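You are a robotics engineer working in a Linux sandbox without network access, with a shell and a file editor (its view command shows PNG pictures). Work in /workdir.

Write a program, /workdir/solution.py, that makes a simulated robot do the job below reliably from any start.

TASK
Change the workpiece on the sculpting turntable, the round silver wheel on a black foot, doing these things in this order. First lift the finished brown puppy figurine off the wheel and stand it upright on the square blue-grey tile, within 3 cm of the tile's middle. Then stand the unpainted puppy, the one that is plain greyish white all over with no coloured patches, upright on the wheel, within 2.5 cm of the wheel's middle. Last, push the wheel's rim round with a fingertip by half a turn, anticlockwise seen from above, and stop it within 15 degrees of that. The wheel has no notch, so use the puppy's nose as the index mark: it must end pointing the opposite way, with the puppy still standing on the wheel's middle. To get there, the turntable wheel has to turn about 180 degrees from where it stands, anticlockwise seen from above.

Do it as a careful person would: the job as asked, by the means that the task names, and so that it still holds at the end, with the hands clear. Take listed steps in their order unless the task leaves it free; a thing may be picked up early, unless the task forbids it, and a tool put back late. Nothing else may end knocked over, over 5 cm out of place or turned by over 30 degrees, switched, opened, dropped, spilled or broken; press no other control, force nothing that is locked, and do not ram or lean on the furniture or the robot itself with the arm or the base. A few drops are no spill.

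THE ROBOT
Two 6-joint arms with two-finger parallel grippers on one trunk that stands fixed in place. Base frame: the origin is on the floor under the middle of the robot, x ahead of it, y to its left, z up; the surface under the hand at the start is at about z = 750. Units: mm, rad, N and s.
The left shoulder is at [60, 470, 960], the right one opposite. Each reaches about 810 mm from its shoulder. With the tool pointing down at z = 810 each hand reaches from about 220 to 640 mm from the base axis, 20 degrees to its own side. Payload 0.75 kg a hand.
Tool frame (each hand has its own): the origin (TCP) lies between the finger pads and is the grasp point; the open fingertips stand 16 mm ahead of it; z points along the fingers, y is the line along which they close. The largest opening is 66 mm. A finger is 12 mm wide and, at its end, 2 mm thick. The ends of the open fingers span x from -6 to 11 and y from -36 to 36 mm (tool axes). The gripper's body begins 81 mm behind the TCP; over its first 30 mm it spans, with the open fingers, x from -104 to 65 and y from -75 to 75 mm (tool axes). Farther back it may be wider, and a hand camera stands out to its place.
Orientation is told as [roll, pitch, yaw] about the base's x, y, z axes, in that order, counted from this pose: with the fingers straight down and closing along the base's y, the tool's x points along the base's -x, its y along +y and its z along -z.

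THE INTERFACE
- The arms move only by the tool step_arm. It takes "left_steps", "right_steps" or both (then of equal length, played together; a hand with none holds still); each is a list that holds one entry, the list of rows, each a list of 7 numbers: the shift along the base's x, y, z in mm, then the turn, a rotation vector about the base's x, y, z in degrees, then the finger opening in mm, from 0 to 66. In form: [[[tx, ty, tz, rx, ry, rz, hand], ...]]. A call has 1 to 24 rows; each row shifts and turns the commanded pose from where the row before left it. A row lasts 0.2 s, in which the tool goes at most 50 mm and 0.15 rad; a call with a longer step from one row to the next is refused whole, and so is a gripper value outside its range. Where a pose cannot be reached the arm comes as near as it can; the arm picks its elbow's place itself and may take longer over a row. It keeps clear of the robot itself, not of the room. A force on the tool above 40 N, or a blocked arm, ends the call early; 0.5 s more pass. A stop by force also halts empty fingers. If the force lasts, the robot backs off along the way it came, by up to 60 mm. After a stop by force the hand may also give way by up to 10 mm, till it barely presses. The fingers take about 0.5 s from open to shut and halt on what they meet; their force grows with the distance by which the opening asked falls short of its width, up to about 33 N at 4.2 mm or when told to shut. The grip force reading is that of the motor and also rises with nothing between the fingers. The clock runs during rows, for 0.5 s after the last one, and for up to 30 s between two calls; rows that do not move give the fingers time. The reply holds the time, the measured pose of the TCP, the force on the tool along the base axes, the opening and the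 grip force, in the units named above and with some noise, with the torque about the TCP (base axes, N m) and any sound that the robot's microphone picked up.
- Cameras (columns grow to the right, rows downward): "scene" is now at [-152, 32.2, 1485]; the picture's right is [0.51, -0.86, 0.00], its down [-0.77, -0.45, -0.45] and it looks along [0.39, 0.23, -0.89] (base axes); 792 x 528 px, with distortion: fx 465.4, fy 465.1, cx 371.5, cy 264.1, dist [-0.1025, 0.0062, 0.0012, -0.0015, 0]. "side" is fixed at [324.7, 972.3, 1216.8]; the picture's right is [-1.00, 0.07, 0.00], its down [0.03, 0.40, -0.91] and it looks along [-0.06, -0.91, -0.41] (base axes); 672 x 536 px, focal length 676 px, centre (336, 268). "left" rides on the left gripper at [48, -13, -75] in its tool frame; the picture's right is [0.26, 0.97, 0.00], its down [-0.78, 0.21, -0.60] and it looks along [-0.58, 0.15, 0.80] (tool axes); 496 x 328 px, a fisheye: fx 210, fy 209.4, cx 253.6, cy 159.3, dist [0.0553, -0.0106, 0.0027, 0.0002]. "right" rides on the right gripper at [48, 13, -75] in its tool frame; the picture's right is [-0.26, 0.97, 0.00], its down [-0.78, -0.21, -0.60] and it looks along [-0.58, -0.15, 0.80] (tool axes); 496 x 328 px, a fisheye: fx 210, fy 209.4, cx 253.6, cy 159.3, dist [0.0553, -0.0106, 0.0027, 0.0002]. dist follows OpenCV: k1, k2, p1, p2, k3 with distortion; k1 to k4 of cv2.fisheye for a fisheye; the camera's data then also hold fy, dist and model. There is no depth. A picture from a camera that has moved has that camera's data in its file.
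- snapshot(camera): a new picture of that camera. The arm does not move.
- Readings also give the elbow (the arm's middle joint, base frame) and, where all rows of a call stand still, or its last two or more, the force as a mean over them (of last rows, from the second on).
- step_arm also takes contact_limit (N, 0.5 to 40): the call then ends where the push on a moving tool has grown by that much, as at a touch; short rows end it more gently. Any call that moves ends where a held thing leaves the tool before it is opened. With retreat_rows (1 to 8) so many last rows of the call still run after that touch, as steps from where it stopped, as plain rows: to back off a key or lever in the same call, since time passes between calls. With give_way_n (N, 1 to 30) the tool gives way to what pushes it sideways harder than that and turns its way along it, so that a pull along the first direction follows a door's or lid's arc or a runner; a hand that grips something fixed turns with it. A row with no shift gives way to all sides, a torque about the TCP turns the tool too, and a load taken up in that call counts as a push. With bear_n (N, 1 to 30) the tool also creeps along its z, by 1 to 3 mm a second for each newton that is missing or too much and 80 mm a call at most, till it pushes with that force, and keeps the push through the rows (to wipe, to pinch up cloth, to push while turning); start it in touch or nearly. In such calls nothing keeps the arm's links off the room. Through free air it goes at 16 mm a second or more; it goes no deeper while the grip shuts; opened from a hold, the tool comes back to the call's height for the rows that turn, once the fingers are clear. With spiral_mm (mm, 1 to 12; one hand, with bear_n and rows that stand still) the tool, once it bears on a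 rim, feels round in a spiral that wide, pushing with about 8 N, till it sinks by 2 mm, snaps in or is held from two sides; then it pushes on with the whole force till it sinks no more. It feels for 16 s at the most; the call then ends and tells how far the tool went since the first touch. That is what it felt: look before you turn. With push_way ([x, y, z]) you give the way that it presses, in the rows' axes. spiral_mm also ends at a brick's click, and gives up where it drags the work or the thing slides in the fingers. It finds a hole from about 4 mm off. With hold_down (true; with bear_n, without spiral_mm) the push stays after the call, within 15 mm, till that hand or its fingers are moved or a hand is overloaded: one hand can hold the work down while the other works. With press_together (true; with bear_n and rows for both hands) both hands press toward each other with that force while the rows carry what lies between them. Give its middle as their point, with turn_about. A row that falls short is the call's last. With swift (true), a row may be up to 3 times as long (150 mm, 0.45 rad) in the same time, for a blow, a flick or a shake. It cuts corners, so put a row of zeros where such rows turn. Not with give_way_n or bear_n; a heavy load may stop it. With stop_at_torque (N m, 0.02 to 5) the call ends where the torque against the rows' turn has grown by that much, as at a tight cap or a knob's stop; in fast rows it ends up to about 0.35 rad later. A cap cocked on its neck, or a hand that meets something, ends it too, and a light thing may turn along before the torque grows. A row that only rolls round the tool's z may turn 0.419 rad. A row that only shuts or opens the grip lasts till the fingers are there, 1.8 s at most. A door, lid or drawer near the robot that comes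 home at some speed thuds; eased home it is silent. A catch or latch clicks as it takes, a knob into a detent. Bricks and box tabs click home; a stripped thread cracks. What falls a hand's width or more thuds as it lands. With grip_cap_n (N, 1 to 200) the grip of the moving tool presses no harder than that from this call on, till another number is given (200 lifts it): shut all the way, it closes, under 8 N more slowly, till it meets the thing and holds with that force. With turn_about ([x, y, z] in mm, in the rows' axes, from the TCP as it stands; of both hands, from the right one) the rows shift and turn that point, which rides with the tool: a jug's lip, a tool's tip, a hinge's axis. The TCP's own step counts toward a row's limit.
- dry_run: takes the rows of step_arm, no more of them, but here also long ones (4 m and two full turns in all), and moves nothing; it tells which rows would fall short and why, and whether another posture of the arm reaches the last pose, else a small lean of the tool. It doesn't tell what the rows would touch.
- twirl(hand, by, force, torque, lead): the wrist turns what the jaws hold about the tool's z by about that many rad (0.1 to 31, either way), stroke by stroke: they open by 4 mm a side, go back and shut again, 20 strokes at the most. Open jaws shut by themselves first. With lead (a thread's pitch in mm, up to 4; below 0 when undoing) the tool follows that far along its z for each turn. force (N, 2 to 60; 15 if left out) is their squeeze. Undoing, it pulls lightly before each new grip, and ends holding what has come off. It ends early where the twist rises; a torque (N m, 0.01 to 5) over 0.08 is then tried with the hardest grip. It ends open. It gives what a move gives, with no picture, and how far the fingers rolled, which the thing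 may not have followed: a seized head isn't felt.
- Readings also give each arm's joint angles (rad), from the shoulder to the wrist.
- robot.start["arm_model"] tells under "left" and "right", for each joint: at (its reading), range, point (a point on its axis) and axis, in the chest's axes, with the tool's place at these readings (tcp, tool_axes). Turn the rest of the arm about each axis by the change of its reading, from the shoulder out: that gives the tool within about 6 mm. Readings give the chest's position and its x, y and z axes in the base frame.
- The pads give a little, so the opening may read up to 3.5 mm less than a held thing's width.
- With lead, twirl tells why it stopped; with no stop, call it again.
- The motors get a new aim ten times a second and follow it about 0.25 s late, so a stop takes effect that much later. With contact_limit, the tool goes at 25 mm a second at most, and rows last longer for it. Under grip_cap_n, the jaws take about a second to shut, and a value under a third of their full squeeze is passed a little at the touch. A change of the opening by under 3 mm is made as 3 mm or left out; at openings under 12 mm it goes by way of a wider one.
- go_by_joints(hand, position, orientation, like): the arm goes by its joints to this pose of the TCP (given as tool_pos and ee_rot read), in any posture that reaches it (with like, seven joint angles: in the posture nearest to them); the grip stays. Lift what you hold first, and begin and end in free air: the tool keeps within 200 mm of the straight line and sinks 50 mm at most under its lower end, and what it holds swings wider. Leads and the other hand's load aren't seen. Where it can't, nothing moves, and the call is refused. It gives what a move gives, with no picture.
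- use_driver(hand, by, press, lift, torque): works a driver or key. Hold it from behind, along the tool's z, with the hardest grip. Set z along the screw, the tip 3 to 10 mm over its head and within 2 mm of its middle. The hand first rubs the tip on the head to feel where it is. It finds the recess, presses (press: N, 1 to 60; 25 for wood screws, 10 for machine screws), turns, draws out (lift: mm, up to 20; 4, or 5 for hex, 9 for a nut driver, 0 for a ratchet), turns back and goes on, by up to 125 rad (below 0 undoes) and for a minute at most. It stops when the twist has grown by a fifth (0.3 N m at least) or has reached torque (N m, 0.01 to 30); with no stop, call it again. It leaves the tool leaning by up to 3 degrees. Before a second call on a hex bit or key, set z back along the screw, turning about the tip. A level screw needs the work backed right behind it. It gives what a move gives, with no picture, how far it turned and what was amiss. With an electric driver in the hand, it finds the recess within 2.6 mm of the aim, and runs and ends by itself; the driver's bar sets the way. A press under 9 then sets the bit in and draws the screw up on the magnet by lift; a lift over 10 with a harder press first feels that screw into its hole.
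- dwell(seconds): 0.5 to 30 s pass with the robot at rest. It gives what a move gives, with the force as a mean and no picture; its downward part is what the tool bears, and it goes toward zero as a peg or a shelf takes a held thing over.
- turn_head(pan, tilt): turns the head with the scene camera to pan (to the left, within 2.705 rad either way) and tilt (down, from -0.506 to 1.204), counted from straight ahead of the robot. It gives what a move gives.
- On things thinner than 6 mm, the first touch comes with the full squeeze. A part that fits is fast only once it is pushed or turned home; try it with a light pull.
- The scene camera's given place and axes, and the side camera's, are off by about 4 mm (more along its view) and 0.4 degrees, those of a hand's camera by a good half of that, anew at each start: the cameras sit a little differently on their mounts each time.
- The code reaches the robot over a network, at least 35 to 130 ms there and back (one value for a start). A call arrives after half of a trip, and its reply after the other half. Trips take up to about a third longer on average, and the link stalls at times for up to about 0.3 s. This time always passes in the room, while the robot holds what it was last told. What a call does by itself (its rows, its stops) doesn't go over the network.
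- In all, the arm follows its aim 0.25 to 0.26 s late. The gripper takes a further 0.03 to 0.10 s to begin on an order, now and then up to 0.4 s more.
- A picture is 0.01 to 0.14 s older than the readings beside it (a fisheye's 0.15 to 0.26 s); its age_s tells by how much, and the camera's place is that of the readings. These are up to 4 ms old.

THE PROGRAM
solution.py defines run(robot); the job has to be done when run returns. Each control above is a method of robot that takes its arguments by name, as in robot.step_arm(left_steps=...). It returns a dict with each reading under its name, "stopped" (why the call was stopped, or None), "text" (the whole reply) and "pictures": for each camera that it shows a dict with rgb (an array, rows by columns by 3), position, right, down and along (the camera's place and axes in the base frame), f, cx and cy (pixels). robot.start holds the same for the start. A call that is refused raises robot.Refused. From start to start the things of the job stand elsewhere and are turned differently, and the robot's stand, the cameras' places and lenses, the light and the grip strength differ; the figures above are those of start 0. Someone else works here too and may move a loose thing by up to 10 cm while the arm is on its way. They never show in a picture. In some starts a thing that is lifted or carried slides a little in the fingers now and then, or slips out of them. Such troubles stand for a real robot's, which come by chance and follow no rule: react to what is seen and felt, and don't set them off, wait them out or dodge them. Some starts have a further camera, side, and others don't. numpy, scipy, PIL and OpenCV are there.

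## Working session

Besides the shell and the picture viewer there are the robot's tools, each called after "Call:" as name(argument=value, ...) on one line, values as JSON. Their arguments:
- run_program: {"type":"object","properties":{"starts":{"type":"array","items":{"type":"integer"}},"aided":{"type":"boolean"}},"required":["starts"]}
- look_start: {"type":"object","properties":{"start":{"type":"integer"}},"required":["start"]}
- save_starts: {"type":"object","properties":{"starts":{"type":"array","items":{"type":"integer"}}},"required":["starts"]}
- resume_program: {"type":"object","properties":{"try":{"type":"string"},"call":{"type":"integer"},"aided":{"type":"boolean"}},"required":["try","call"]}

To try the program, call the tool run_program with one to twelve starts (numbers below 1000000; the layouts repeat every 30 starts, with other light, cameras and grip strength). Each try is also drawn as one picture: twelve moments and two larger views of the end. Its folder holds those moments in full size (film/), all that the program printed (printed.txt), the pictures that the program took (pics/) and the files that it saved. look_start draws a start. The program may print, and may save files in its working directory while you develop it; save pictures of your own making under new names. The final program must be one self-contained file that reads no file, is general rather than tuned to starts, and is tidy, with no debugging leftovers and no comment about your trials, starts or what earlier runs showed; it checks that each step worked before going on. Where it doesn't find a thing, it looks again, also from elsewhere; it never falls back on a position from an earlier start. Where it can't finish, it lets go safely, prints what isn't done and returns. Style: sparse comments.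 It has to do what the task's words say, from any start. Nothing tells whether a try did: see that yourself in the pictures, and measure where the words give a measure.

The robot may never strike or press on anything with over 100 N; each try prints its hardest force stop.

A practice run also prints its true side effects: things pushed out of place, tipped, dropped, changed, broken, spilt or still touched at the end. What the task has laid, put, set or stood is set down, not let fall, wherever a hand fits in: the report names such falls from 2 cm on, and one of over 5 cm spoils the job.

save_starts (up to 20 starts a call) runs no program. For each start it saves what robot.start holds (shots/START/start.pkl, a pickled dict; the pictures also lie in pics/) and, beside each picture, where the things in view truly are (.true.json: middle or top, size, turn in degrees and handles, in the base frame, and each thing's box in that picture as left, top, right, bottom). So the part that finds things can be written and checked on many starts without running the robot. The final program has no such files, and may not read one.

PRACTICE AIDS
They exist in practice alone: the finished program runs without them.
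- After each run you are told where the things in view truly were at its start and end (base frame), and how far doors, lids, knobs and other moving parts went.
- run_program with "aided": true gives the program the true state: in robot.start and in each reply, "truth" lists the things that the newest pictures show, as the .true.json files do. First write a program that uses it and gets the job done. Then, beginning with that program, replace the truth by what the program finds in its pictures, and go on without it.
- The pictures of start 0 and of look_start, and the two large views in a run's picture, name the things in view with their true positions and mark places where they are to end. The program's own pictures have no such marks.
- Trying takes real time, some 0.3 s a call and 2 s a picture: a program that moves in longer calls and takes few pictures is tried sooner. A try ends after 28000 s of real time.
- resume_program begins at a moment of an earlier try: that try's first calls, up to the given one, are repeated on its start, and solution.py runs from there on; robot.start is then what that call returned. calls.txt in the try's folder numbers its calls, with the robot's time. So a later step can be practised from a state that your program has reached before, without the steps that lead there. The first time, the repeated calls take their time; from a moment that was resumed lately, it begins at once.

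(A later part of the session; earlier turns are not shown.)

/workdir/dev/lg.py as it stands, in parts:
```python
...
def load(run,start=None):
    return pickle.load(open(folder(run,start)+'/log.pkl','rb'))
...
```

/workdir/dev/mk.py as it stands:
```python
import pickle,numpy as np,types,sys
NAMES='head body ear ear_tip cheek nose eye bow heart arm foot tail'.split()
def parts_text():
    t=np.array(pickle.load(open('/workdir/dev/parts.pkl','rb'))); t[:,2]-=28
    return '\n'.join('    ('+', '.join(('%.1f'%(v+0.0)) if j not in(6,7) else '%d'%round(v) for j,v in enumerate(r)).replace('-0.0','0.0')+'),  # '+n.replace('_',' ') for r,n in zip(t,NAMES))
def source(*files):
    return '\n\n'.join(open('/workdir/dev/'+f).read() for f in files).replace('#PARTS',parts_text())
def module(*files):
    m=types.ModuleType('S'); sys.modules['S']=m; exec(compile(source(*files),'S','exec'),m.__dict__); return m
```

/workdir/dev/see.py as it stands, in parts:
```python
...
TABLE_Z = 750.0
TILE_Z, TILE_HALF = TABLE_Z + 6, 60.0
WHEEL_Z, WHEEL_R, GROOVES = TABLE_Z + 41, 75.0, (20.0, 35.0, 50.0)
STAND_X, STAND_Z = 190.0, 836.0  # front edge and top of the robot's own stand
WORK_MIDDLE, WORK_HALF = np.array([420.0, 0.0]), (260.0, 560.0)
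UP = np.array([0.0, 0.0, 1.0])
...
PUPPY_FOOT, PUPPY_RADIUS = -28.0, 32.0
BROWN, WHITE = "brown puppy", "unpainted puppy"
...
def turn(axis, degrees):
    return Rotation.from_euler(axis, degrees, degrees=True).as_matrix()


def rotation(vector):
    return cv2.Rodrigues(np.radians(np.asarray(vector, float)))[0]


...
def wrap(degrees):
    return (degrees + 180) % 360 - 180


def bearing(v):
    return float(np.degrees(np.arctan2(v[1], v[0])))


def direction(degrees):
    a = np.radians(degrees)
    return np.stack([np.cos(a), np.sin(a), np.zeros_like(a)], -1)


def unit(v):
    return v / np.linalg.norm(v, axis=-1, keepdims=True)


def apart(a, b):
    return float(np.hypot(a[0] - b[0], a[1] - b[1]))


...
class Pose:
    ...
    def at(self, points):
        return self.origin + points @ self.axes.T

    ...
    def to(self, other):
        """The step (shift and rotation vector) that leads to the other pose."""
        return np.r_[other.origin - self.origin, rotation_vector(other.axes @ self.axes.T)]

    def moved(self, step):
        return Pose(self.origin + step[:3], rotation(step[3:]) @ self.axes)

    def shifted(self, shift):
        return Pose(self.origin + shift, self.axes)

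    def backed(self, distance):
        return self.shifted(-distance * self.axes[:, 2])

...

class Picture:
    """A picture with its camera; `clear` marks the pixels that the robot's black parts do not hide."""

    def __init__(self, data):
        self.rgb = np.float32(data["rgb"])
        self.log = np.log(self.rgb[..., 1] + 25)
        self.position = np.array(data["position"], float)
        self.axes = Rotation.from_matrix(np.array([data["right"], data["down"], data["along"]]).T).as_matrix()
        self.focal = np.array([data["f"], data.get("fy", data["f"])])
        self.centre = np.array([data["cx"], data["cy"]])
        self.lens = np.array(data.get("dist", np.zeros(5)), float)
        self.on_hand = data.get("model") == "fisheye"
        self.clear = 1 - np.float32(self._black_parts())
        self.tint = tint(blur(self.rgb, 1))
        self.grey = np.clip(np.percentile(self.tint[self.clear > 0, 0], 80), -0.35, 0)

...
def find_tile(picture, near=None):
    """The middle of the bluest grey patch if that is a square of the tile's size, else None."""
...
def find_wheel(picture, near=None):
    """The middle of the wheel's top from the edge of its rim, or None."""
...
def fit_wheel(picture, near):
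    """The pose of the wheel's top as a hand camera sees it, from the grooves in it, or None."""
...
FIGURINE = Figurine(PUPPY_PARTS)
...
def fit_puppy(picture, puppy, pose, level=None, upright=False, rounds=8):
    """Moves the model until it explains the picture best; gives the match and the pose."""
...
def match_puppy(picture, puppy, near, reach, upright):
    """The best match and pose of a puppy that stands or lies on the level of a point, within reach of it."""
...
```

```bash
cd /workdir/dev; python - <<'E'
s=open('see.py').read()
s=s.replace('''    def __init__(self, data):
        self.rgb = np.float32(data["rgb"])''','''    def __init__(self, data, correction=None):
        self.rgb = np.float32(data["rgb"])''')
s=s.replace('''        self.position = np.array(data["position"], float)
        self.axes = Rotation.from_matrix(np.array([data["right"], data["down"], data["along"]]).T).as_matrix()
''','''        camera = pose_of(data["position"], [data["right"], data["down"], data["along"]])
        camera = correction @ camera if correction else camera
        self.position, self.axes = camera.origin, camera.axes
''')
s=s.replace('''class Picture:''','''def pose_of(origin, axes):
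    return Pose(np.array(origin, float), Rotation.from_matrix(np.transpose(axes)).as_matrix())


class Picture:''')
open('see.py','w').write(s)
E
cat > act.py <<'E'
DOWN = np.diag([-1.0, 1.0, -1.0])
JOINTS = [0, 1, 3, 4, 5, 6]
WRIST, REACH = 200.0, 578.0
OPEN, AJAR, GRIP_N = 66.0, 54.0, 18.0
CLEAR_Z = WHEEL_Z + 105  # an empty hand passes over everything at this height
CARRY_Z = WHEEL_Z + 68
FINGERTIP = np.array([6.0, 0.0, 16.0])
HAND_BODY = np.array([(x, y, z) for x in (-104, -60, -20, 20, 65) for y in (-75, -37, 0, 37, 75) for z in (-81, -111)])
# Likely size of the joints' offsets (degrees), of the camera's shift and of its turn on its mount.
ERROR_SIZES = np.array([1.2, 1.2, 1.2, 3, 3, 3, 2.3, 2.3, 2.3, 0.25, 0.25, 0.25])


class Unfinished(Exception):
    """The job cannot go on."""


class Setback(Exception):
    """A step went wrong and is to be tried again."""


def leaning(yaw, lean):
    """Tool axes with the fingers leaning from straight down toward that bearing, closing across it."""
    return turn("yz", [-lean, yaw]) @ DOWN


def finger_points(opening):
    outline = [(-6, 3, 16), (7, 3, 16), (-8, 12, -5), (14, 12, -5), (-12, 32, -50), (22, 32, -50)]
    return np.array([(x, side * (y + opening / 2), z) for x, y, z in outline for side in (1, -1)])


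class Arm:
    """One arm, steered by where its hand truly is as far as the calibration tells."""

    def __init__(self, robot, side):
        self.robot, self.side = robot, side
        model = robot.start["arm_model"][side]
        chest = pose_of(robot.start["chest position"], robot.start["chest axes"])
        self.rest, points, axes = (np.array(model[key])[JOINTS] for key in ("at", "point", "axis"))
        self.points, self.axes = chest.at(points), unit(axes) @ chest.axes.T
        self.tool = chest @ pose_of(model["tcp"], model["tool_axes"])
        self.shoulder = self.points[1]
        self.errors, self.calibrated, self.grip = np.zeros(12), False, OPEN
        self.read(robot.start)
        self.aim = self.reading

    def read(self, reply):
        self.joints = np.array(reply[f"{self.side}_joint angles"])[JOINTS]
        axes = Rotation.from_euler("xyz", reply[f"{self.side}_ee_rot"]).as_matrix() @ DOWN
        self.reading = Pose(np.array(reply[f"{self.side}_tool_pos"], float), axes)
        self.opening = reply[f"{self.side}_opening"]

    def forward(self, joints):
        pose = self.tool
        for point, axis, angle in reversed(list(zip(self.points, self.axes, np.degrees(joints - self.rest)))):
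            spin = rotation(axis * angle)
            pose = Pose(point - spin @ point, spin) @ pose
        return pose

    def inverse(self, pose):
        upper, fore = np.linalg.norm(self.points[[2, 4]] - self.points[[1, 2]], axis=1)

        def triangle(tool):
            w = tool.backed(WRIST).origin - self.shoulder
            d = min(np.linalg.norm(w), upper + fore - 1)
            rise = np.arcsin(unit(w)[2]) + np.arccos((upper ** 2 + d ** 2 - fore ** 2) / (2 * upper * d))
            return np.array([np.arctan2(w[1], w[0]), rise, np.arccos((upper ** 2 + fore ** 2 - d ** 2) / (2 * upper * fore))])

        arm = self.rest[:3] + triangle(self.tool) - triangle(pose)
        straight = self.forward(np.r_[arm, 0, 0, 0])
        return np.r_[arm, Rotation.from_matrix(straight.axes.T @ pose.axes).as_euler("ZYZ") * [-1, 1, -1]]

    def stretch(self, pose):
        return np.linalg.norm(pose.backed(WRIST).origin - self.shoulder)

    def within_reach(self, pose):
        """The pose drawn in toward the shoulder as far as needed."""
        w = pose.backed(WRIST).origin - self.shoulder
        excess = np.hypot(w[0], w[1]) - np.sqrt(REACH ** 2 - w[2] ** 2)
        return pose.shifted(-max(excess, 0) * direction(bearing(w)))

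    def outward(self, point):
        return bearing(point - self.shoulder)

    def strain(self, pose):
        """How awkward the pose is for this arm; infinite where it cannot take it."""
        stretch = self.stretch(pose)
        if not 180 < stretch < REACH + 6:
            return np.inf
        roll, bend, spin = np.abs(np.degrees(self.inverse(pose)[3:]))
        if roll > 120 or spin > 160 or not 18 < bend < 118:
            return np.inf
        return (max(stretch - 545, 0) / 12) ** 2 + (roll / 45) ** 2 + (spin / 60) ** 2 + (max(40 - bend, 0) / 8) ** 2

    def correction(self, joints, errors, camera=False):
        """What takes the hand, or its camera, from where it is read to where it is."""
        true = self.forward(joints + np.radians(errors[:6]))
        if camera:
            true = true @ Pose(errors[6:9], rotation(errors[9:]))
        return true @ self.forward(joints).inverse()

    @property
    def pose(self):
        return self.correction(self.joints, self.errors) @ self.reading

    def picture(self):
        data = self.robot.snapshot(camera=self.side)["pictures"][self.side]
        return Picture(data, self.correction(self.joints, self.errors, camera=True))

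    def fit_errors(self, sightings, wheel):
        """Fits the errors so that all sightings show one level wheel; gives its middle and the worst miss."""
        def misses(x):
            tops = [self.correction(joints, x[:12], camera=True) @ top for joints, top in sightings]
            each = [np.r_[top.origin - [*x[12:], WHEEL_Z], 1.5 * np.degrees(top.axes[:2, 2])] for top in tops]
            return np.r_[np.ravel(each) / 0.6, x[:12] / ERROR_SIZES, (x[12:] - wheel[:2]) / 5]

        fit = least_squares(misses, np.r_[self.errors, wheel[:2]])
        self.errors = fit.x[:12]
        return np.r_[fit.x[12:], WHEEL_Z], 0.6 * np.abs(fit.fun[:-14]).max()

    def play(self, aims, speed=25.0, **options):
        """Moves the aim through these poses at so many mm a row, then rests."""
        rows = []
        for aim in aims:
            step = self.aim.to(aim)
            count = int(max(np.linalg.norm(step[:3]) / speed, np.linalg.norm(step[3:]) / 8)) + 1
            rows += [[*map(float, step / count), self.grip]] * count
            self.aim = aim
        for first in range(0, len(rows), 24):
            reply = self.robot.step_arm(**{f"{self.side}_steps": [rows[first:first + 24]]}, **options)
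            self.read(reply)
            if reply["stopped"] or "out of reach" in reply["text"]:
                self.aim = self.reading
                raise Setback(reply["stopped"] or "a pose was out of reach")

    def set_grip(self, opening):
        self.grip = float(opening)
        self.play([self.aim] * 3, grip_cap_n=GRIP_N)

    def reach(self, target, tolerance=1.5, speed=20.0):
        """Goes straight to the target and takes up what the soft joints fall short."""
        for _ in range(5):
            miss = self.pose.to(target)
            if np.linalg.norm(miss[:3]) < tolerance and np.linalg.norm(miss[3:]) < tolerance:
                return
            self.play([self.aim.moved(miss)], speed)

    def rise(self, height):
        for _ in range(3):
            missing = height - self.pose.origin[2]
            if missing > 8:
                self.play([self.aim.shifted(UP * (missing + 10))], 40)

    def travel(self, target, height=CLEAR_Z, tolerance=4.0):
        """Goes up to the height, across with the wrist turning the way that its joints allow, and down."""
        target = self.within_reach(target)
        step = self.pose.to(target)
        if np.linalg.norm(step[:2]) > 25 or np.linalg.norm(step[3:]) > 20:
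            self.rise(height)
            start, end = self.pose, self.within_reach(target.shifted(UP * max(height - target.origin[2], 0)))
            first, last = self.inverse(start), self.inverse(end)
            count = int(max(np.linalg.norm(end.origin - start.origin) / 24, np.abs(last - first).max() / 0.1)) + 2
            aims = []
            for share in np.arange(1, count + 1) / count:
                axes = self.forward(first + share * (last - first)).axes
                pose = self.within_reach(Pose(start.origin + share * (end.origin - start.origin) + 8 * UP, axes))
                aims.append(self.forward(self.inverse(pose) - np.radians(self.errors[:6])))
            self.play(aims, 40)
        self.reach(target, tolerance)

    def touch_down(self, gap, press):
        """Sinks in small steps until the hand stays behind by `press` mm; a surface is expected `gap` below."""
        floor, heights = self.pose.origin[2] - gap, [self.pose.origin[2]]
        while heights[-1] > floor - 12 and len(heights) < 25:
            self.play([self.aim.shifted(-2 * UP)])
            heights.append(self.pose.origin[2])
            steps = int(press / 2) + 1 + 3 * int(heights[-1] > floor + 4)
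            if len(heights) > steps and heights[-1 - steps] - heights[-1] < 2 * steps - press:
                return
        raise Setback("the hand met no surface")

    def park(self):
        self.grip = OPEN
        self.travel(Pose(self.shoulder + [270, -0.1 * self.shoulder[1], 25], DOWN), tolerance=25)


SURE = {BROWN: 0.72, WHITE: 0.58}
LIKELY = {BROWN: 0.6, WHITE: 0.45}
WHEEL_VIEWS = [(0, 20, 110), (-45, 25, 70), (-85, 25, 70), (0, 10, 70), (85, 25, 70), (45, 25, 70), (0, 35, 70)]
HOVER = 65.0
RIM_PATH_R, STROKE = WHEEL_R - 9, 60.0


class Job:
    def __init__(self, robot):
        self.robot = robot
        self.arms = [Arm(robot, side) for side in ("left", "right")]
        self.wheel = self.tile = None
        self.puppies = {BROWN: None, WHITE: None}

    def goal(self, puppy):
        return self.tile if puppy == BROWN else self.wheel

    def level(self, point):
        if apart(point, self.wheel) < WHEEL_R:
            return self.wheel[2]
        return TILE_Z if apart(point, self.tile) < TILE_HALF + 5 else TABLE_Z

    def at_goal(self, puppy, margin=15):
        pose = self.puppies[puppy]
        return pose is not None and pose.tilt < 10 and apart(pose.origin, self.goal(puppy)) < margin

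    # Looking

    def views(self):
        """Pictures of the table, first by the head and then from above by each hand."""
        for arm in self.arms:
            arm.park()
        for pan, tilt in ((0, 0.92), (0.3, 1.0), (-0.3, 1.0)):
            self.robot.turn_head(pan=pan, tilt=tilt)
            yield Picture(self.robot.snapshot(camera="scene")["pictures"]["scene"])
        for arm in self.arms:
            for x, share in ((290, 0.7), (290, 0.15), (420, 0.3), (420, 0.8)):
                above = np.array([x, share * arm.shoulder[1], CLEAR_Z + 50])
                arm.travel(Pose(above, leaning(0.5 * arm.outward(above), 0)), tolerance=15)
                yield arm.picture()
            arm.park()

    def survey(self, *puppies):
        """Finds the wheel, the tile and these puppies afresh."""
        wheel = tile = None
        missing = list(puppies)
        for picture in self.views():
            wheel = find_wheel(picture) if wheel is None else wheel
            tile = find_tile(picture) if tile is None else tile
            if wheel is None or tile is None:
                continue
            self.wheel, self.tile = wheel, tile
            for puppy in list(missing):
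                self.puppies[puppy] = self.search(picture, puppy, WORK_MIDDLE, WORK_HALF)
                if self.puppies[puppy]:
                    missing.remove(puppy)
            if not missing:
                return
        lost = "wheel" if wheel is None else "tile" if tile is None else missing[0]
        raise Unfinished(f"the {lost} is nowhere to be seen")

    def search(self, picture, puppy, near, reach):
        """The pose of a puppy that stands or lies within reach of a point, or None."""
        best, found = LIKELY[puppy], None
        areas = [(np.r_[near[:2], TABLE_Z], reach)]
        if np.all(np.abs(near[:2] - self.wheel[:2]) < np.add(reach, WHEEL_R)):
            areas.insert(0, (self.wheel, WHEEL_R))
        for upright in (True, False):
            for middle, half in areas:
                _, pose = match_puppy(picture, puppy, middle, half, upright)
                if pose and abs(self.level(pose.origin) - middle[2]) < 10:
                    match, pose = fit_puppy(picture, puppy, pose, self.level(pose.origin), upright)
                    if match > best:
                        best, found = match, pose
                if best > SURE[puppy]:
                    return found
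        return found

    def watch(self, picture, puppy):
        """Updates a puppy's pose from a close picture."""
        last = self.puppies[puppy]
        match, pose = fit_puppy(picture, puppy, last, self.level(last.origin), last.tilt < 10)
        self.puppies[puppy] = pose if match > SURE[puppy] else self.search(picture, puppy, last.origin, 45)
        if self.puppies[puppy] is None:
            raise Setback(f"the {puppy} is not where it was")
        return self.puppies[puppy]

    def sight_wheel(self, picture):
        top = fit_wheel(picture, self.wheel)
        if top is None:
            near = find_wheel(picture, self.wheel)
            top = None if near is None else fit_wheel(picture, near)
        return top

    def over_wheel(self, arm, yaw=0, lean=20, distance=70):
        return Pose(self.wheel + 35 * UP, leaning(arm.outward(self.wheel) + yaw, lean)).backed(distance)

    def take_up(self, arm):
        """Gives the arm the room and, once, calibrates it on the wheel, which it sees from several sides."""
        for other in self.arms:
            if other is not arm:
                other.park()
        if arm.calibrated:
            return
        sightings, told = [], self.wheel
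        for view in WHEEL_VIEWS:
            arm.travel(self.over_wheel(arm, *view), tolerance=12)
            top = self.sight_wheel(arm.picture())
            if top:
                sightings.append((arm.joints, arm.correction(arm.joints, arm.errors, camera=True).inverse() @ top))
                self.wheel, miss = arm.fit_errors(sightings, told)
                if miss > 5 or apart(self.wheel, told) > 25:
                    break
        else:
            arm.calibrated = len(sightings) >= 4
        if not arm.calibrated:
            arm.errors = np.zeros(12)
            raise Setback("the views of the wheel do not agree")

    # Planning

    def crowding(self, hand, puppy, opening):
        """How near the hand comes to the table, the stand, the wheel and the other puppy; infinite at a touch."""
        posts = [(self.wheel, WHEEL_R, self.wheel[2])]
        posts += [(pose.origin, 26, pose.origin[2] + 30) for name, pose in self.puppies.items() if pose and name != puppy]
        cost = 0
        for points, least, wanted in ((finger_points(opening), 0, 12), (HAND_BODY, 3, 30)):
            x, y, z = hand.at(points).T
            gaps = [z - TABLE_Z, np.maximum(x - STAND_X, z - STAND_Z)]
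            gaps += [np.maximum(np.hypot(x - at[0], y - at[1]) - radius, z - top) for at, radius, top in posts]
            gap = np.min(gaps)
            cost += np.inf if gap < least else 30 * (max(wanted - gap, 0) / (wanted - least)) ** 2
        return cost

    def pose_cost(self, arm, hand, puppy, opening):
        cost = self.crowding(hand, puppy, opening)
        if cost < np.inf:
            lean = np.degrees(np.arcsin(-hand.axes[2, 0]))
            cost += arm.strain(hand) + ((lean - 20) / 15) ** 2
        return cost

    def grasps(self, puppy):
        """Ways to take the head between the pads: the hand's pose, the opening and a cost."""
        pose = self.puppies[puppy]
        head = pose.at(FIGURINE.centres[0])
        yaws = pose.heading + np.arange(0, 360, 90) if pose.tilt < 10 else bearing(pose.axes[:, 2]) + np.array([0, 180])
        for yaw in yaws:
            by_ears = abs(direction(yaw + 90) @ pose.axes[:, 1])
            opening = AJAR + (OPEN - AJAR) * by_ears
            for lean in range(-30, 56, 5):
                hand = Pose(head, leaning(yaw, lean)).backed(-3)
                low = self.level(head) + 4 - hand.at(finger_points(opening))[:, 2].min()
                yield hand.backed(max(low, 0) / np.cos(np.radians(lean))), opening, 25 * by_ears

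    def placing(self, arm, puppy, held):
        """The cost and the pose of the hand that stands the puppy, held like this, on its goal."""
        stands = (Pose(self.goal(puppy) - PUPPY_FOOT * UP, turn("z", yaw)) for yaw in range(0, 360, 15))
        hands = [stand @ held.inverse() for stand in stands]
        return min(((self.pose_cost(arm, hand, puppy, OPEN), hand) for hand in hands), key=lambda option: option[0])

    def plan(self, puppy):
        """The arm, the hand's pose and the opening for taking the puppy to its goal."""
        options = []
        for arm in self.arms:
            for hand, opening, cost in self.grasps(puppy):
                cost += self.pose_cost(arm, hand, puppy, opening)
                if cost < np.inf:
                    cost += self.placing(arm, puppy, hand.inverse() @ self.puppies[puppy])[0]
                    near = np.linalg.norm(arm.pose.to(hand.backed(HOVER))) < 25
                    options.append((cost - 3 * near, arm, hand, opening))
        cost, *plan = min(options, key=lambda option: option[0], default=(np.inf,))
        if cost == np.inf:
            raise Unfinished(f"no hand can take the {puppy} from where it is")
        return plan

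    # Doing

    def pick(self, puppy):
        """Grips the puppy; gives the arm and the puppy's pose in its hand."""
        seen = False
        for _ in range(5):
            arm, hand, opening = self.plan(puppy)
            if seen and np.linalg.norm(arm.pose.to(arm.within_reach(hand.backed(HOVER)))) < 25:
                break
            self.take_up(arm)
            arm.grip = opening
            arm.travel(hand.backed(HOVER))
            seen = self.watch(arm.picture(), puppy)
        else:
            raise Setback(f"the {puppy} keeps changing its place")
        grasp = self.puppies[puppy].inverse() @ hand
        for distance in (35, 0):
            arm.reach((self.puppies[puppy] @ grasp).backed(distance))
            before = self.puppies[puppy]
            if np.linalg.norm(before.to(self.watch(arm.picture(), puppy))) > 12:
                raise Setback(f"the {puppy} has been moved")
        arm.reach(self.puppies[puppy] @ grasp)
        held = arm.pose.inverse() @ self.puppies[puppy]
        arm.set_grip(0)
        arm.rise(CARRY_Z)
        return arm, held

    def hold(self, arm, puppy, picture, held):
        """The puppy's pose in the hand now, for it may have slid."""
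        if arm.opening < 12:
            raise Setback(f"the {puppy} is not in the hand")
        match, pose = fit_puppy(picture, puppy, arm.pose @ held, rounds=12)
        return arm.pose.inverse() @ pose if match > LIKELY[puppy] - 0.1 else held

    def sight_goal(self, picture, puppy):
        """Updates the goal from a close picture; False if that does not show it."""
        if puppy == BROWN:
            tile = find_tile(picture, self.tile)
            self.tile = self.tile if tile is None else tile
            return tile is not None
        top = self.sight_wheel(picture)
        self.wheel = top.origin if top else self.wheel
        return bool(top)

    def place(self, arm, puppy, held):
        held = self.hold(arm, puppy, arm.picture(), held)
        extra = 0
        for _ in range(6):
            cost, hand = self.placing(arm, puppy, held)
            if cost == np.inf:
                raise Setback(f"the {puppy} cannot be stood on its goal like this")
            goal = self.goal(puppy)
            arm.travel(hand.backed(max(CARRY_Z - hand.origin[2], 0) + extra), CARRY_Z)
            picture = arm.picture()
            held = self.hold(arm, puppy, picture, held)
            if not self.sight_goal(picture, puppy):
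                extra += 45
            elif apart(goal, self.goal(puppy)) < 20:
                break
            else:
                extra = 0
        else:
            raise Setback(f"the goal of the {puppy} is not where it was")
        stand = Pose(self.goal(puppy) - PUPPY_FOOT * UP, turn("z", (hand @ held).heading))
        arm.reach((stand @ held.inverse()).shifted(20 * UP), 2.5)
        held = self.hold(arm, puppy, arm.picture(), held)
        arm.reach((stand @ held.inverse()).shifted(7 * UP), 2.5, speed=10)
        arm.touch_down((arm.pose @ held).origin[2] - stand.origin[2], 2.5)
        self.puppies[puppy] = stand
        arm.set_grip(OPEN)
        arm.reach(arm.within_reach(arm.pose.backed(HOVER)), 10, speed=30)
        picture = arm.picture()
        self.sight_goal(picture, puppy)
        self.watch(picture, puppy)

    def back_off(self):
        """Sets down what a hand still holds and takes the hands up."""
        for arm in self.arms:
            arm.grip = OPEN
            arm.rise(CLEAR_Z)

    def transfer(self, puppy):
        for _ in range(8):
            try:
                arm, held = self.pick(puppy)
                self.place(arm, puppy, held)
            except Setback as setback:
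                print(f"Trying again: {setback}")
                self.back_off()
                self.survey(puppy)
                continue
            if self.at_goal(puppy):
                return
        raise Unfinished(f"the {puppy} could not be set down on its goal")

    def nose(self, arm):
        """The bearing of the nose of the puppy on the wheel."""
        arm.grip = OPEN
        arm.travel(self.over_wheel(arm))
        picture = arm.picture()
        self.sight_goal(picture, WHITE)
        return self.watch(picture, WHITE).heading

    def stroke(self, arm, angle):
        """Pushes the rim round with the shut fingers' tip, ending on the side that faces the shoulder."""
        outward = arm.outward(self.wheel)
        axes = leaning(outward, 20)
        count = int(abs(angle) / 5) + 1
        tips = self.wheel - RIM_PATH_R * direction(outward + np.linspace(-angle, 0, count + 1))
        path = [Pose(tip - axes @ FINGERTIP, axes) for tip in tips]
        arm.reach(path[0].shifted(UP * (CLEAR_Z - 15 - path[0].origin[2])), 6)
        arm.set_grip(0)
        arm.reach(path[0].shifted(30 * UP), 3)
        arm.reach(path[0].shifted(7 * UP), 2)
        arm.touch_down(arm.pose.origin[2] - path[0].origin[2], 4.5)
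        start = arm.aim
        arm.play([start.moved(path[0].to(pose)) for pose in path[1:]])
        arm.rise(CLEAR_Z - 15)

    def turn_wheel(self):
        arm = min(self.arms, key=lambda arm: apart(arm.shoulder, self.wheel))
        self.take_up(arm)
        nose, left = self.nose(arm), 180.0
        for _ in range(10):
            angle = left / np.ceil(abs(left) / (STROKE + 10))
            self.stroke(arm, angle)
            self.puppies[WHITE] = self.puppies[WHITE].moved(np.r_[0, 0, 0, UP * angle])
            last, nose = nose, self.nose(arm)
            left -= wrap(nose - last)
            if abs(left) < 5:
                return
        raise Unfinished("the wheel does not follow the finger")

    def run(self):
        self.survey(BROWN, WHITE)
        self.transfer(BROWN)
        self.transfer(WHITE)
        self.turn_wheel()
        for arm in self.arms:
            arm.park()


def run(robot):
    Job(robot).run()
E
cat > t9.py <<'E'
import os; os.environ['OMP_NUM_THREADS']='1'; os.environ['OPENBLAS_NUM_THREADS']='1'
import pickle,mk,numpy as np,time,json,cv2,types
S=mk.module('see.py','act.py'); np.set_printoptions(precision=1,suppress=True,linewidth=170)
for i in range(20):
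    st=pickle.load(open(f'../shots/{i}/start.pkl','rb')); T=json.load(open(f'../shots/{i}/pics/000_scene.true.json'))
    if isinstance(T,dict): T=T.get('things',T)
    T={t['name']:t for t in T if 'centre' in t}
    J=S.Job(types.SimpleNamespace(start=st)); J.wheel=np.array([*T['turntable wheel']['centre'][:2],791.]); J.tile=np.array([*T['grey work tile']['centre'][:2],756.])
    for p,n in((S.BROWN,'brown puppy figurine'),(S.WHITE,'unpainted puppy figurine')): J.puppies[p]=S.Pose(np.array(T[n]['centre'])+[0,0,2.],S.turn('z',T[n]['yaw']-90))
    a=J.arms[0]; q=a.joints+np.random.randn(6)*.2; e=np.abs(a.inverse(a.forward(q))-q).max()
    o='%d ik %.4f'%(i,e)
    for p in(S.BROWN,S.WHITE):
        t0=time.time(); arm,hand,op=J.plan(p); c,h2=J.placing(arm,p,hand.inverse()@J.puppies[p])
        d=lambda h:'yaw %4d lean %2d str %d c %.1f/%.1f'%(S.bearing(h.axes[:,1])-90,round(np.degrees(np.arcsin(-h.axes[2,0]))),arm.stretch(h),J.crowding(h,p,op),arm.strain(h))
        o+=' | %s %s op %d -> %s %.1fs'%(arm.side[0],d(hand),op,d(h2),time.time()-t0)
        J.puppies[p]=S.Pose(J.goal(p)+[0,0,28],np.eye(3))
    print(o)
E
python t9.py
```

```text
0 ik 0.0012 | l yaw  -90 lean  0 str 524 c 0.0/0.4 op 54 -> yaw  -15 lean  0 str 253 c 0.0/1.5 0.4s | r yaw -247 lean 20 str 386 c 0.0/3.0 op 54 -> yaw   45 lean 20 str 542 c 0.0/0.0 0.2s
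1 ik 0.0017 | l yaw  -90 lean 30 str 554 c 0.0/1.7 op 54 -> yaw -105 lean 30 str 429 c 0.0/3.8 0.2s | r yaw  -19 lean  5 str 371 c 2.1/0.9 op 54 -> yaw   29 lean  5 str 540 c 0.0/0.0 0.3s
2 ik 0.0016 | l yaw  -90 lean 20 str 549 c 0.0/0.7 op 54 -> yaw -120 lean 20 str 366 c 0.0/3.3 0.3s | r yaw    9 lean 15 str 395 c 0.0/2.0 op 54 -> yaw   44 lean 15 str 475 c 0.0/0.0 0.4s
3 ik 0.0014 | l yaw  -90 lean 10 str 529 c 0.0/0.6 op 54 -> yaw  -30 lean 10 str 389 c 0.0/0.7 0.3s | r yaw   55 lean 20 str 367 c 0.0/7.0 op 54 -> yaw   59 lean 20 str 567 c 0.0/3.7 0.1s
4 ik 0.0012 | l yaw  -90 lean 10 str 536 c 0.0/0.4 op 54 -> yaw  -30 lean 10 str 386 c 0.0/0.8 0.4s | r yaw   70 lean  5 str 332 c 2.1/1.2 op 54 -> yaw   45 lean  5 str 549 c 0.0/0.2 0.2s
5 ik 0.0013 | l yaw  -90 lean 20 str 549 c 0.0/0.7 op 54 -> yaw -105 lean 20 str 381 c 0.0/2.9 0.3s | r yaw   16 lean  0 str 291 c 0.0/1.0 op 54 -> yaw   30 lean  0 str 526 c 0.0/0.0 0.2s
6 ik 0.0013 | l yaw  -90 lean 10 str 536 c 0.0/0.4 op 54 -> yaw -120 lean 10 str 306 c 0.0/3.2 0.3s | r yaw -218 lean 15 str 341 c 0.0/3.4 op 54 -> yaw   45 lean 15 str 516 c 0.0/0.0 0.2s
7 ik 0.0010 | l yaw  -90 lean  0 str 524 c 0.0/0.4 op 54 -> yaw  -45 lean  0 str 312 c 0.0/0.3 0.4s | r yaw -224 lean 20 str 372 c 0.0/3.9 op 54 -> yaw   45 lean 20 str 543 c 0.0/0.1 0.1s
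8 ik 0.0012 | l yaw  -90 lean 20 str 549 c 0.0/0.7 op 54 -> yaw    0 lean 20 str 389 c 0.0/2.7 0.3s | r yaw -252 lean  5 str 332 c 0.0/1.4 op 54 -> yaw   45 lean  5 str 509 c 0.0/0.0 0.4s
9 ik 0.0015 | l yaw  -90 lean 30 str 554 c 0.0/1.7 op 54 -> yaw -105 lean 30 str 391 c 0.0/4.4 0.2s | r yaw -118 lean 20 str 508 c 0.0/4.9 op 54 -> yaw    0 lean 20 str 514 c 0.0/0.0 0.3s
10 ik 0.0013 | l yaw  -90 lean  0 str 524 c 0.0/0.4 op 54 -> yaw  -15 lean  0 str 283 c 0.0/0.8 0.4s | r yaw -262 lean 15 str 377 c 0.0/3.0 op 54 -> yaw   60 lean 15 str 557 c 0.0/1.1 0.2s
11 ik 0.0013 | l yaw  -90 lean  0 str 524 c 0.0/0.4 op 54 -> yaw  -30 lean  0 str 274 c 0.0/1.0 0.4s | r yaw   68 lean 15 str 466 c 0.0/0.1 op 54 -> yaw   59 lean 15 str 557 c 0.0/1.1 0.2s
12 ik 0.0014 | l yaw  -90 lean 10 str 536 c 0.0/0.4 op 54 -> yaw -105 lean 10 str 290 c 0.0/3.5 0.4s | r yaw   56 lean  5 str 352 c 0.0/0.8 op 54 -> yaw   60 lean  5 str 549 c 0.0/0.2 0.3s
13 ik 0.0014 | r yaw  -90 lean  5 str 498 c 0.0/1.0 op 54 -> yaw   15 lean  5 str 553 c 0.0/1.9 0.3s | r yaw    8 lean  5 str 375 c 0.0/0.3 op 54 -> yaw  -30 lean  5 str 484 c 0.0/0.0 0.3s
14 ik 0.0013 | l yaw  -90 lean  0 str 524 c 0.0/0.4 op 54 -> yaw  -45 lean  0 str 283 c 0.0/0.8 0.4s | r yaw -245 lean 15 str 412 c 0.0/1.5 op 54 -> yaw   60 lean 15 str 557 c 0.0/1.1 0.2s
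15 ik 0.0013 | l yaw  -90 lean 10 str 497 c 0.0/0.5 op 54 -> yaw  -30 lean 10 str 422 c 0.0/0.1 0.4s | r yaw   13 lean 15 str 346 c 0.0/3.4 op 54 -> yaw   59 lean 15 str 557 c 0.0/1.1 0.2s
16 ik 0.0014 | l yaw  -90 lean 10 str 497 c 0.0/0.5 op 54 -> yaw  -30 lean 10 str 416 c 0.0/0.2 0.4s | r yaw -144 lean 20 str 471 c 0.0/6.2 op 54 -> yaw   59 lean 20 str 540 c 0.0/0.0 0.2s
17 ik 0.0015 | l yaw  -90 lean 10 str 537 c 0.0/0.4 op 54 -> yaw  -45 lean 10 str 440 c 0.0/0.0 0.3s | r yaw   62 lean 10 str 383 c 0.0/1.1 op 54 -> yaw   29 lean 10 str 535 c 0.0/0.0 0.2s
18 ik 0.0015 | l yaw  -90 lean 10 str 529 c 0.0/0.6 op 54 -> yaw  -30 lean 10 str 452 c 0.0/0.0 0.3s | r yaw   44 lean -20 str 503 c 0.0/0.0 op 54 -> yaw -120 lean -20 str 567 c 0.0/9.8 0.1s
19 ik 0.0013 | l yaw  -90 lean 20 str 549 c 0.0/0.7 op 54 -> yaw    0 lean 20 str 429 c 0.0/2.1 0.3s | r yaw   31 lean  5 str 363 c 0.0/0.7 op 54 -> yaw   45 lean  5 str 509 c 0.0/0.0 0.4s
```

```bash
cd /workdir/dev; cat > t10.py <<'E'
exec(open('t9.py').read().split('for i in range(20):')[0])
i=15
st=pickle.load(open(f'../shots/{i}/start.pkl','rb')); T=json.load(open(f'../shots/{i}/pics/000_scene.true.json'))
T={t['name']:t for t in (T.get('things',T) if isinstance(T,dict) else T) if 'centre' in t}
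J=S.Job(types.SimpleNamespace(start=st)); J.wheel=np.array([*T['turntable wheel']['centre'][:2],791.]); J.tile=np.array([*T['grey work tile']['centre'][:2],756.])
for p,n in((S.BROWN,'brown puppy figurine'),(S.WHITE,'unpainted puppy figurine')): J.puppies[p]=S.Pose(np.array(T[n]['centre'])+[0,0,2.],S.turn('z',T[n]['yaw']-90))
a=J.arms[0]
for hand,op,c in J.grasps(S.BROWN):
    if c<1 and a.strain(hand)<99: print(hand.origin,round(S.bearing(hand.axes[:,1])-90),round(np.degrees(np.arcsin(-hand.axes[2,0]))),J.crowding(hand,S.BROWN,op),a.strain(hand),np.degrees(a.inverse(hand)),J.placing(a,S.BROWN,hand.inverse()@J.puppies[S.BROWN])[0])
E
python t10.py
```

```text
[367.5  48.5 825.3] 90 -30 0.0 4.341562121905425 [ 46.3  31.8  96.4  37.   35.  108.7] 11.287862598110445
[367.5  48.7 825.2] 90 -25 0.0 4.2960519979079965 [ 47.6  32.6  93.   27.1  38.7 118.6] 9.008643127987945
[367.5  49.  825.1] 90 -20 0.0 4.623873319138471 [ 48.9  33.7  89.3  19.1  43.3 126.5] 7.119314172098112
[367.5  49.2 825. ] 90 -15 0.0 4.966507046052922 [ 50.2  35.3  85.3  12.7  48.5 132.6] 5.452543434294363
[367.5  49.5 824.9] 90 -10 0.0 5.271303674014845 [ 51.4  37.1  81.    7.6  54.3 137.4] 4.008388966163279
[367.5  49.7 824.9] 90 -5 0.0 5.530384238327945 [ 52.6  39.4  76.4   3.4  60.4 141. ] 2.7870056734456936
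[367.5  50.  824.9] 90 0 0.0 5.743591467886141 [ 53.8  41.9  71.4  -0.1  66.7 143.8] 1.7887237233392352
[367.5  50.3 824.9] 90 5 0.0 5.913347762706732 [ 54.9  44.9  66.   -3.1  73.3 145.8] 1.0142472755319905
[367.5  50.5 824.9] 90 10 0.0 6.361894674027627 [ 55.9  48.2  60.1  -5.7  80.1 147.3] 0.5759405650213945
[367.5  50.8 825. ] 90 15 0.0 8.986989136057618 [ 56.9  52.   53.5  -8.2  87.3 148.2] 1.3412686983572701
[367.5  51.  825.1] 90 20 0.0 13.974693218036311 [ 57.8  56.4  45.8 -10.6  94.8 148.4] 2.2285064979891804
[367.5  51.  825.1] -90 -20 0.0 8.130042834654033 [ 57.8  56.4  45.8 -10.6  94.8 -31.6] 7.119648171553105
[367.5  50.8 825. ] -90 -15 0.0 3.1710981261675086 [ 56.9  52.   53.5  -8.2  87.3 -31.8] 5.452872464590672
[367.5  50.5 824.9] -90 -10 0.0 0.633257171897101 [ 55.9  48.2  60.1  -5.7  80.1 -32.7] 4.008728899057548
[367.5  50.3 824.9] -90 -5 0.0 0.3285986350286229 [ 54.9  44.9  66.   -3.1  73.3 -34.2] 2.7873784259781322
[367.5  50.  824.9] -90 0 0.0 0.36411841834985703 [ 53.8  41.9  71.4  -0.1  66.7 -36.2] 1.7891641194413865
[367.5  49.7 824.9] -90 5 0.0 0.4277637128983862 [ 52.6  39.4  76.4   3.4  60.4 -39. ] 1.0148174968007277
[367.5  49.5 824.9] -90 10 0.0 0.5331278164539363 [ 51.4  37.1  81.    7.6  54.3 -42.6] 0.5752414478217636
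[367.5  49.2 825. ] -90 15 0.0 0.7031480753832166 [ 50.2  35.3  85.3  12.7  48.5 -47.4] 1.3327416330911772
[367.5  49.  825.1] -90 20 0.0 0.9756248995069186 [ 48.9  33.7  89.3  19.1  43.3 -53.5] 2.2193465199253857
[367.5  48.7 825.2] -90 25 0.0 1.4374652189402208 [ 47.6  32.6  93.   27.1  38.7 -61.4] 3.2169004641414536
[367.5  48.5 825.3] -90 30 0.0 2.4743326967232107 [ 46.3  31.8  96.4  37.   35.  -71.3] 4.495018129211268
[367.5  48.3 825.4] -90 35 0.0 3.9338082198493107 [ 45.   31.4  99.4  48.7  32.7 -83.2] 5.933168386983634
[367.5  48.1 825.6] -90 40 0.0 5.478908962448273 [ 43.7  31.4 102.1  61.6  31.9 -96.3] 7.235021754372189
[367.5  47.9 825.8] -90 45 0.0 6.868053663656556 [  42.4   31.8  104.5   74.4   32.8 -109.5] 8.558346102234545
[367.5  47.7 826. ] -90 50 0.0 8.073883433212188 [  41.2   32.5  106.5   85.9   35.3 -121.3] 10.017215486138369
[367.5  47.5 826.2] -90 55 0.10613098685169105 9.290244205515148 [  40.1   33.7  108.1   95.4   39.  -131.2] 11.57526081291292
```

```bash
cd /workdir/dev; df -h /workdir | tail -1; cat > dbg.py <<'E'
import pickle, traceback, time
np.set_printoptions(precision=1, suppress=True, linewidth=200)
LOG, TRUTH = [], {}
class Spy:
    def __init__(s, robot):
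        s.r = robot; s.start = robot.start; s.Refused = robot.Refused; s.note(robot.start)
    def note(s, r):
        for t in r.get('truth', []):
            if 'centre' in t: TRUTH[t['name']] = t
            elif 'now' in t: TRUTH['spin'] = t['now']
    def __getattr__(s, name):
        def call(**k):
            r = getattr(s.r, name)(**k); s.note(r); LOG.append((name, '', k, r))
            if r.get('stopped'): print('   STOP', len(LOG), r['stopped'])
            return r
        return call
def say(*a): print('[%d]' % len(LOG), *a)
def tp(puppy): return TRUTH.get(puppy + ' figurine')
def cmp(puppy, pose):
    t = tp(puppy)
    if pose is None: return 'None, true %s' % (t and (t['centre'], t['yaw'], t['tilt']),)
    if t is None: return '%s h %.0f tilt %.0f' % (pose.origin, pose.heading, pose.tilt)
    return 'true %s tilt %s err %s dh %.1f mytilt %.1f' % (t['centre'], t['tilt'], pose.at(np.array([0, 0, -2.4])) - t['centre'], wrap(pose.heading - t['yaw'] + 90), pose.tilt)
def spy(cls, name, after):
    f = getattr(cls, name) if cls else globals()[name]
    def g(*a, **k):
        try: r = f(*a, **k)
        except Exception as e:
            say('  !', name, type(e).__name__, e); raise
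        after(r, *a, **k); return r
    setattr(cls, name, g) if cls else globals().__setitem__(name, g)
LAST = {}
spy(None, 'fit_puppy', lambda r, *a, **k: LAST.update(match=r[0]))
def werr(j): 
    t = TRUTH.get('turntable wheel'); u = TRUTH.get('grey work tile')
    return 'wheel err %s tile err %s spin %s' % (t and j.wheel - t['centre'] - [0, 0, 5], u and j.tile - u['centre'] - [0, 0, 3], TRUTH.get('spin')) if t else 'wheel %s tile %s' % (j.wheel, j.tile)
spy(Job, 'survey', lambda r, j, *p: say('survey', werr(j), *['\n      %s %s' % (q, cmp(q, j.puppies[q])) for q in p]))
spy(Arm, 'fit_errors', lambda r, a, s, w: LAST.update(cal=(a.side, len(s), a.errors, round(r[1], 1))))
spy(Job, 'take_up', lambda r, j, a: 'cal' in LAST and say('cal', *LAST.pop('cal'), werr(j)))
spy(Job, 'watch', lambda r, j, pic, p: say('watch', p[0], 'm %.2f' % LAST['match'], cmp(p, r)))
spy(Job, 'hold', lambda r, j, a, p, pic, h: say('hold', p[0], 'm %.2f' % LAST['match'], 'open', a.opening, 'chg', h.to(r), cmp(p, a.pose @ r)))
spy(Job, 'sight_goal', lambda r, j, pic, p: say('goal', r, werr(j)))
def hs(h): return '%s yaw %d lean %d' % (h.origin, wrap(bearing(h.axes[:, 1]) - 90), round(np.degrees(np.arcsin(-h.axes[2, 0]))))
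spy(Job, 'plan', lambda r, j, p: say('plan', r[0].side, hs(r[1]), round(r[2])))
spy(Job, 'stroke', lambda r, j, a, angle, *k: say('stroke %.1f' % angle))
_td = Arm.touch_down
def td(s, gap, press):
    n = len(LOG); z0 = s.reading.origin[2]; lag = z0 - s.aim.origin[2]
    try: return _td(s, gap, press)
    finally: say('touch gap %.1f lag0 %.1f' % (gap, lag), 'dz', np.array([z0 - l[3][s.side + '_tool_pos'][2] for l in LOG[n:]]), 'Fz', np.array([l[3][s.side + '_contact_force'][2] for l in LOG[n:]]))
Arm.touch_down = td
_run = run
def run(robot):
    t0 = time.process_time()
    try: _run(Spy(robot))
    except Exception: print(traceback.format_exc())
    say('cpu %.0f' % (time.process_time() - t0))
    pickle.dump((robot.start, LOG), open('log.pkl', 'wb'))
E
cat > build.py <<'E'
import mk,sys
open('/workdir/solution.py','w').write(mk.source('see.py','act.py',*sys.argv[1:]))
E
python build.py dbg.py
```

```text
/dev/vda        252G  1.8G   80G   3% /
```

Call:
run_program(starts=[3], aided=true)

```text
start 3: the program ran to its end; ended at 265 s after 194 calls; force stops 0; side effects: none; picture: runs/006_start3/film.png
truly, at the start (base frame, mm): brown puppy figurine middle [418.0, 50.0, 817.0], turned 90.0 degrees; grey work tile middle [408.0, 230.0, 753.0], turned -163.0 degrees; unpainted puppy figurine middle [383.0, -182.0, 776.0], turned -125.0 degrees; sculpting turntable top [420.0, 50.0, 791.0], turned 90.0 degrees; turntable wheel middle [420.0, 50.0, 786.0], turned to 0.0 degrees (shut 0.0, open 360.0); sculpting turntable middle [420.0, 50.0, 765.0], turned 90.0 degrees; clay pebble pot middle [619.0, -84.0, 775.0], turned 130.0 degrees; clay flower pot middle [625.0, -140.0, 775.0], turned 90.0 degrees; clay berry pot middle [613.0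, -28.0, 775.0], turned 170.0 degrees; checked drying tray middle [610.0, -40.0, 754.0], turned 90.0 degrees; steel tool cup middle [520.0, 405.0, 795.0], turned 90.0 degrees; pink paint dish middle [695.0, -235.0, 756.0], turned 90.0 degrees; crumpled tissue middle [632.0, 376.0, 760.0]
truly, at the end (base frame, mm): brown puppy figurine middle [407.0, 232.0, 782.0], turned 150.0 degrees; grey work tile middle [408.0, 230.0, 753.0], turned -163.0 degrees; unpainted puppy figurine middle [418.0, 46.0, 817.0], turned 55.0 degrees; sculpting turntable top [420.0, 50.0, 791.0], turned -96.0 degrees; turntable wheel middle [420.0, 50.0, 786.0], turned to 173.6 degrees (shut 0.0, open 360.0); steel tool cup middle [520.0, 405.0, 795.0], turned 90.0 degrees; patterned mug middle [520.0, 663.0, 797.0], turned 150.0 degrees; peach clay ball middle [612.0, 510.0, 765.0]; small wire coil middle [614.0, 508.0, 755.0], turned 90.0 degrees; crumpled tissue middle [632.0, 376.0, 760.0]; white clay disc middle [648.0, 433.0, 754.0]; short pink modelling tool middle [694.0, 512.0, 754.0], turned 96.0 degrees; sculpting turntable middle [420.0, 50.0, 765.0], turned 90.0 degrees; yellow paint dish middle [695.0, -310.0, 756.0], turned 90.0 degrees; long-nose pliers handle middle [674.0, 593.0, 755.0], turned to -0.0 degrees (shut 0.0, open 14.0)
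truly, parts that move: turntable wheel turns from 0 (shut) to 360 (open) degrees: 0 at the start, -1.9 to 173.6 on the way, 173.6 at the end; long-nose pliers handle turns from 0 (shut) to 14 (open) degrees: -0 at the start, -0 to -0 on the way, -0 at the end
.9 lag0 3.3 dz [1.9 4.  5.7 7.4 8.  8. ] Fz [ 3.7  4.8  5.4  5.6  8.  10.1]
[68] goal False wheel err [-1.6  0.2  0. ] tile err [-6.  2.  0.] spin None
[68] watch b m 0.90 true [407.0, 232.0, 782.0] tilt 0 err [-1.4 -0.  -0.4] dh -0.6 mytilt 0.0
[68] plan right [ 385.6 -186.4  784.1] yaw 56 lean 20 54
[94] cal right 7 [-0.3  0.1 -0.4  1.3 -0.5  2.   0.8 -1.3 -2.5 -0.6 -0.3  0. ] 1.8 wheel err [0.9 4.7 0. ] tile err [-6.  2.  0.] spin None
[99] watch u m 0.74 true [383.0, -182.0, 776.0] tilt 0 err [ 3.2  2.9 -0.4] dh 2.9 mytilt 0.0
[99] plan right [ 387.2 -178.5  784.1] yaw 57 lean 20 54
[103] watch u m 0.74 true [383.0, -182.0, 776.0] tilt 0 err [ 3.4  3.5 -0.4] dh 2.2 mytilt 0.0
[109] watch u m 0.76 true [383.0, -182.0, 776.0] tilt 0 err [ 2.7  3.1 -0.4] dh 2.0 mytilt 0.0
[116] hold u m 0.68 open 25.6 chg [ 0.2 -0.4 -1.1  0.4 -1.   0.5] true [383.0, -180.0, 857.0] tilt 0 err [3.  2.7 1.5] dh 0.7 mytilt 1.0
[119] hold u m 0.58 open 25.6 chg [-0.4  0.2  1.5 -0.7  0.3 -1.1] true [416.0, 41.0, 845.0] tilt 2 err [2.4 2.9 0.2] dh 2.0 mytilt 1.0
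[119] goal True wheel err [1.2 4.1 0.1] tile err [-6.  2.  0.] spin None
[121] hold u m 0.55 open 25.6 chg [-0.2 -0.2 -0.1  0.3 -0.1  0.2] true [418.0, 50.0, 838.0] tilt 1 err [ 2.3  3.2 -0.5] dh 1.3 mytilt 0.1
[129] touch gap 9.1 lag0 2.0 dz [1.5 2.3 4.1 5.7 8.2 9.  9.2] Fz [4.2 5.9 5.9 5.6 5.2 7.1 7.9]
[133] goal True wheel err [3.1 3.6 2.4] tile err [-6.  2.  0.] spin None
[133] watch u m 0.67 true [421.0, 54.0, 817.0] tilt 0 err [2.7 3.7 2. ] dh 1.9 mytilt 0.0
[139] goal True wheel err [-1.  -0.2 -0.6] tile err [-6.  2.  0.] spin None
[139] watch u m 0.75 true [421.0, 54.0, 817.0] tilt 0 err [-1.5  0.2 -1. ] dh 0.3 mytilt 0.0
[155] touch gap 3.8 lag0 -3.1 dz [ 0.  -0.2  0.6] Fz [1.8 4.2 5.5]
[158] stroke 60.0
[161] goal True wheel err [-1.6  0.4 -0.4] tile err [-6.  2.  0.] spin None
[161] watch u m 0.64 true [417.0, 53.0, 817.0] tilt 0 err [-1.9  0.1 -0.8] dh -0.8 mytilt 0.0
[171] touch gap 8.3 lag0 4.0 dz [2.2 5.6 5.5 5.6 5.3] Fz [ 5.2  6.   7.5  8.4 10.5]
[174] stroke 62.6
[177] goal True wheel err [-2.1  0.3 -1. ] tile err [-6.  2.  0.] spin None
[177] watch u m 0.72 true [415.0, 49.0, 817.0] tilt 0 err [-1.   0.1 -1.4] dh 0.1 mytilt 0.0
[187] touch gap 5.6 lag0 1.8 dz [0.7 1.9 2.1 2.3 2.1] Fz [4.9 6.4 6.6 8.3 9.9]
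[190] stroke 66.2
[193] goal True wheel err [-2.2  0.5 -0.8] tile err [-6.  2.  0.] spin None
[193] watch u m 0.63 true [418.0, 46.0, 817.0] tilt 0 err [-1.6 -0.1 -1.2] dh -0.2 mytilt 0.0
[194] cpu 18
```

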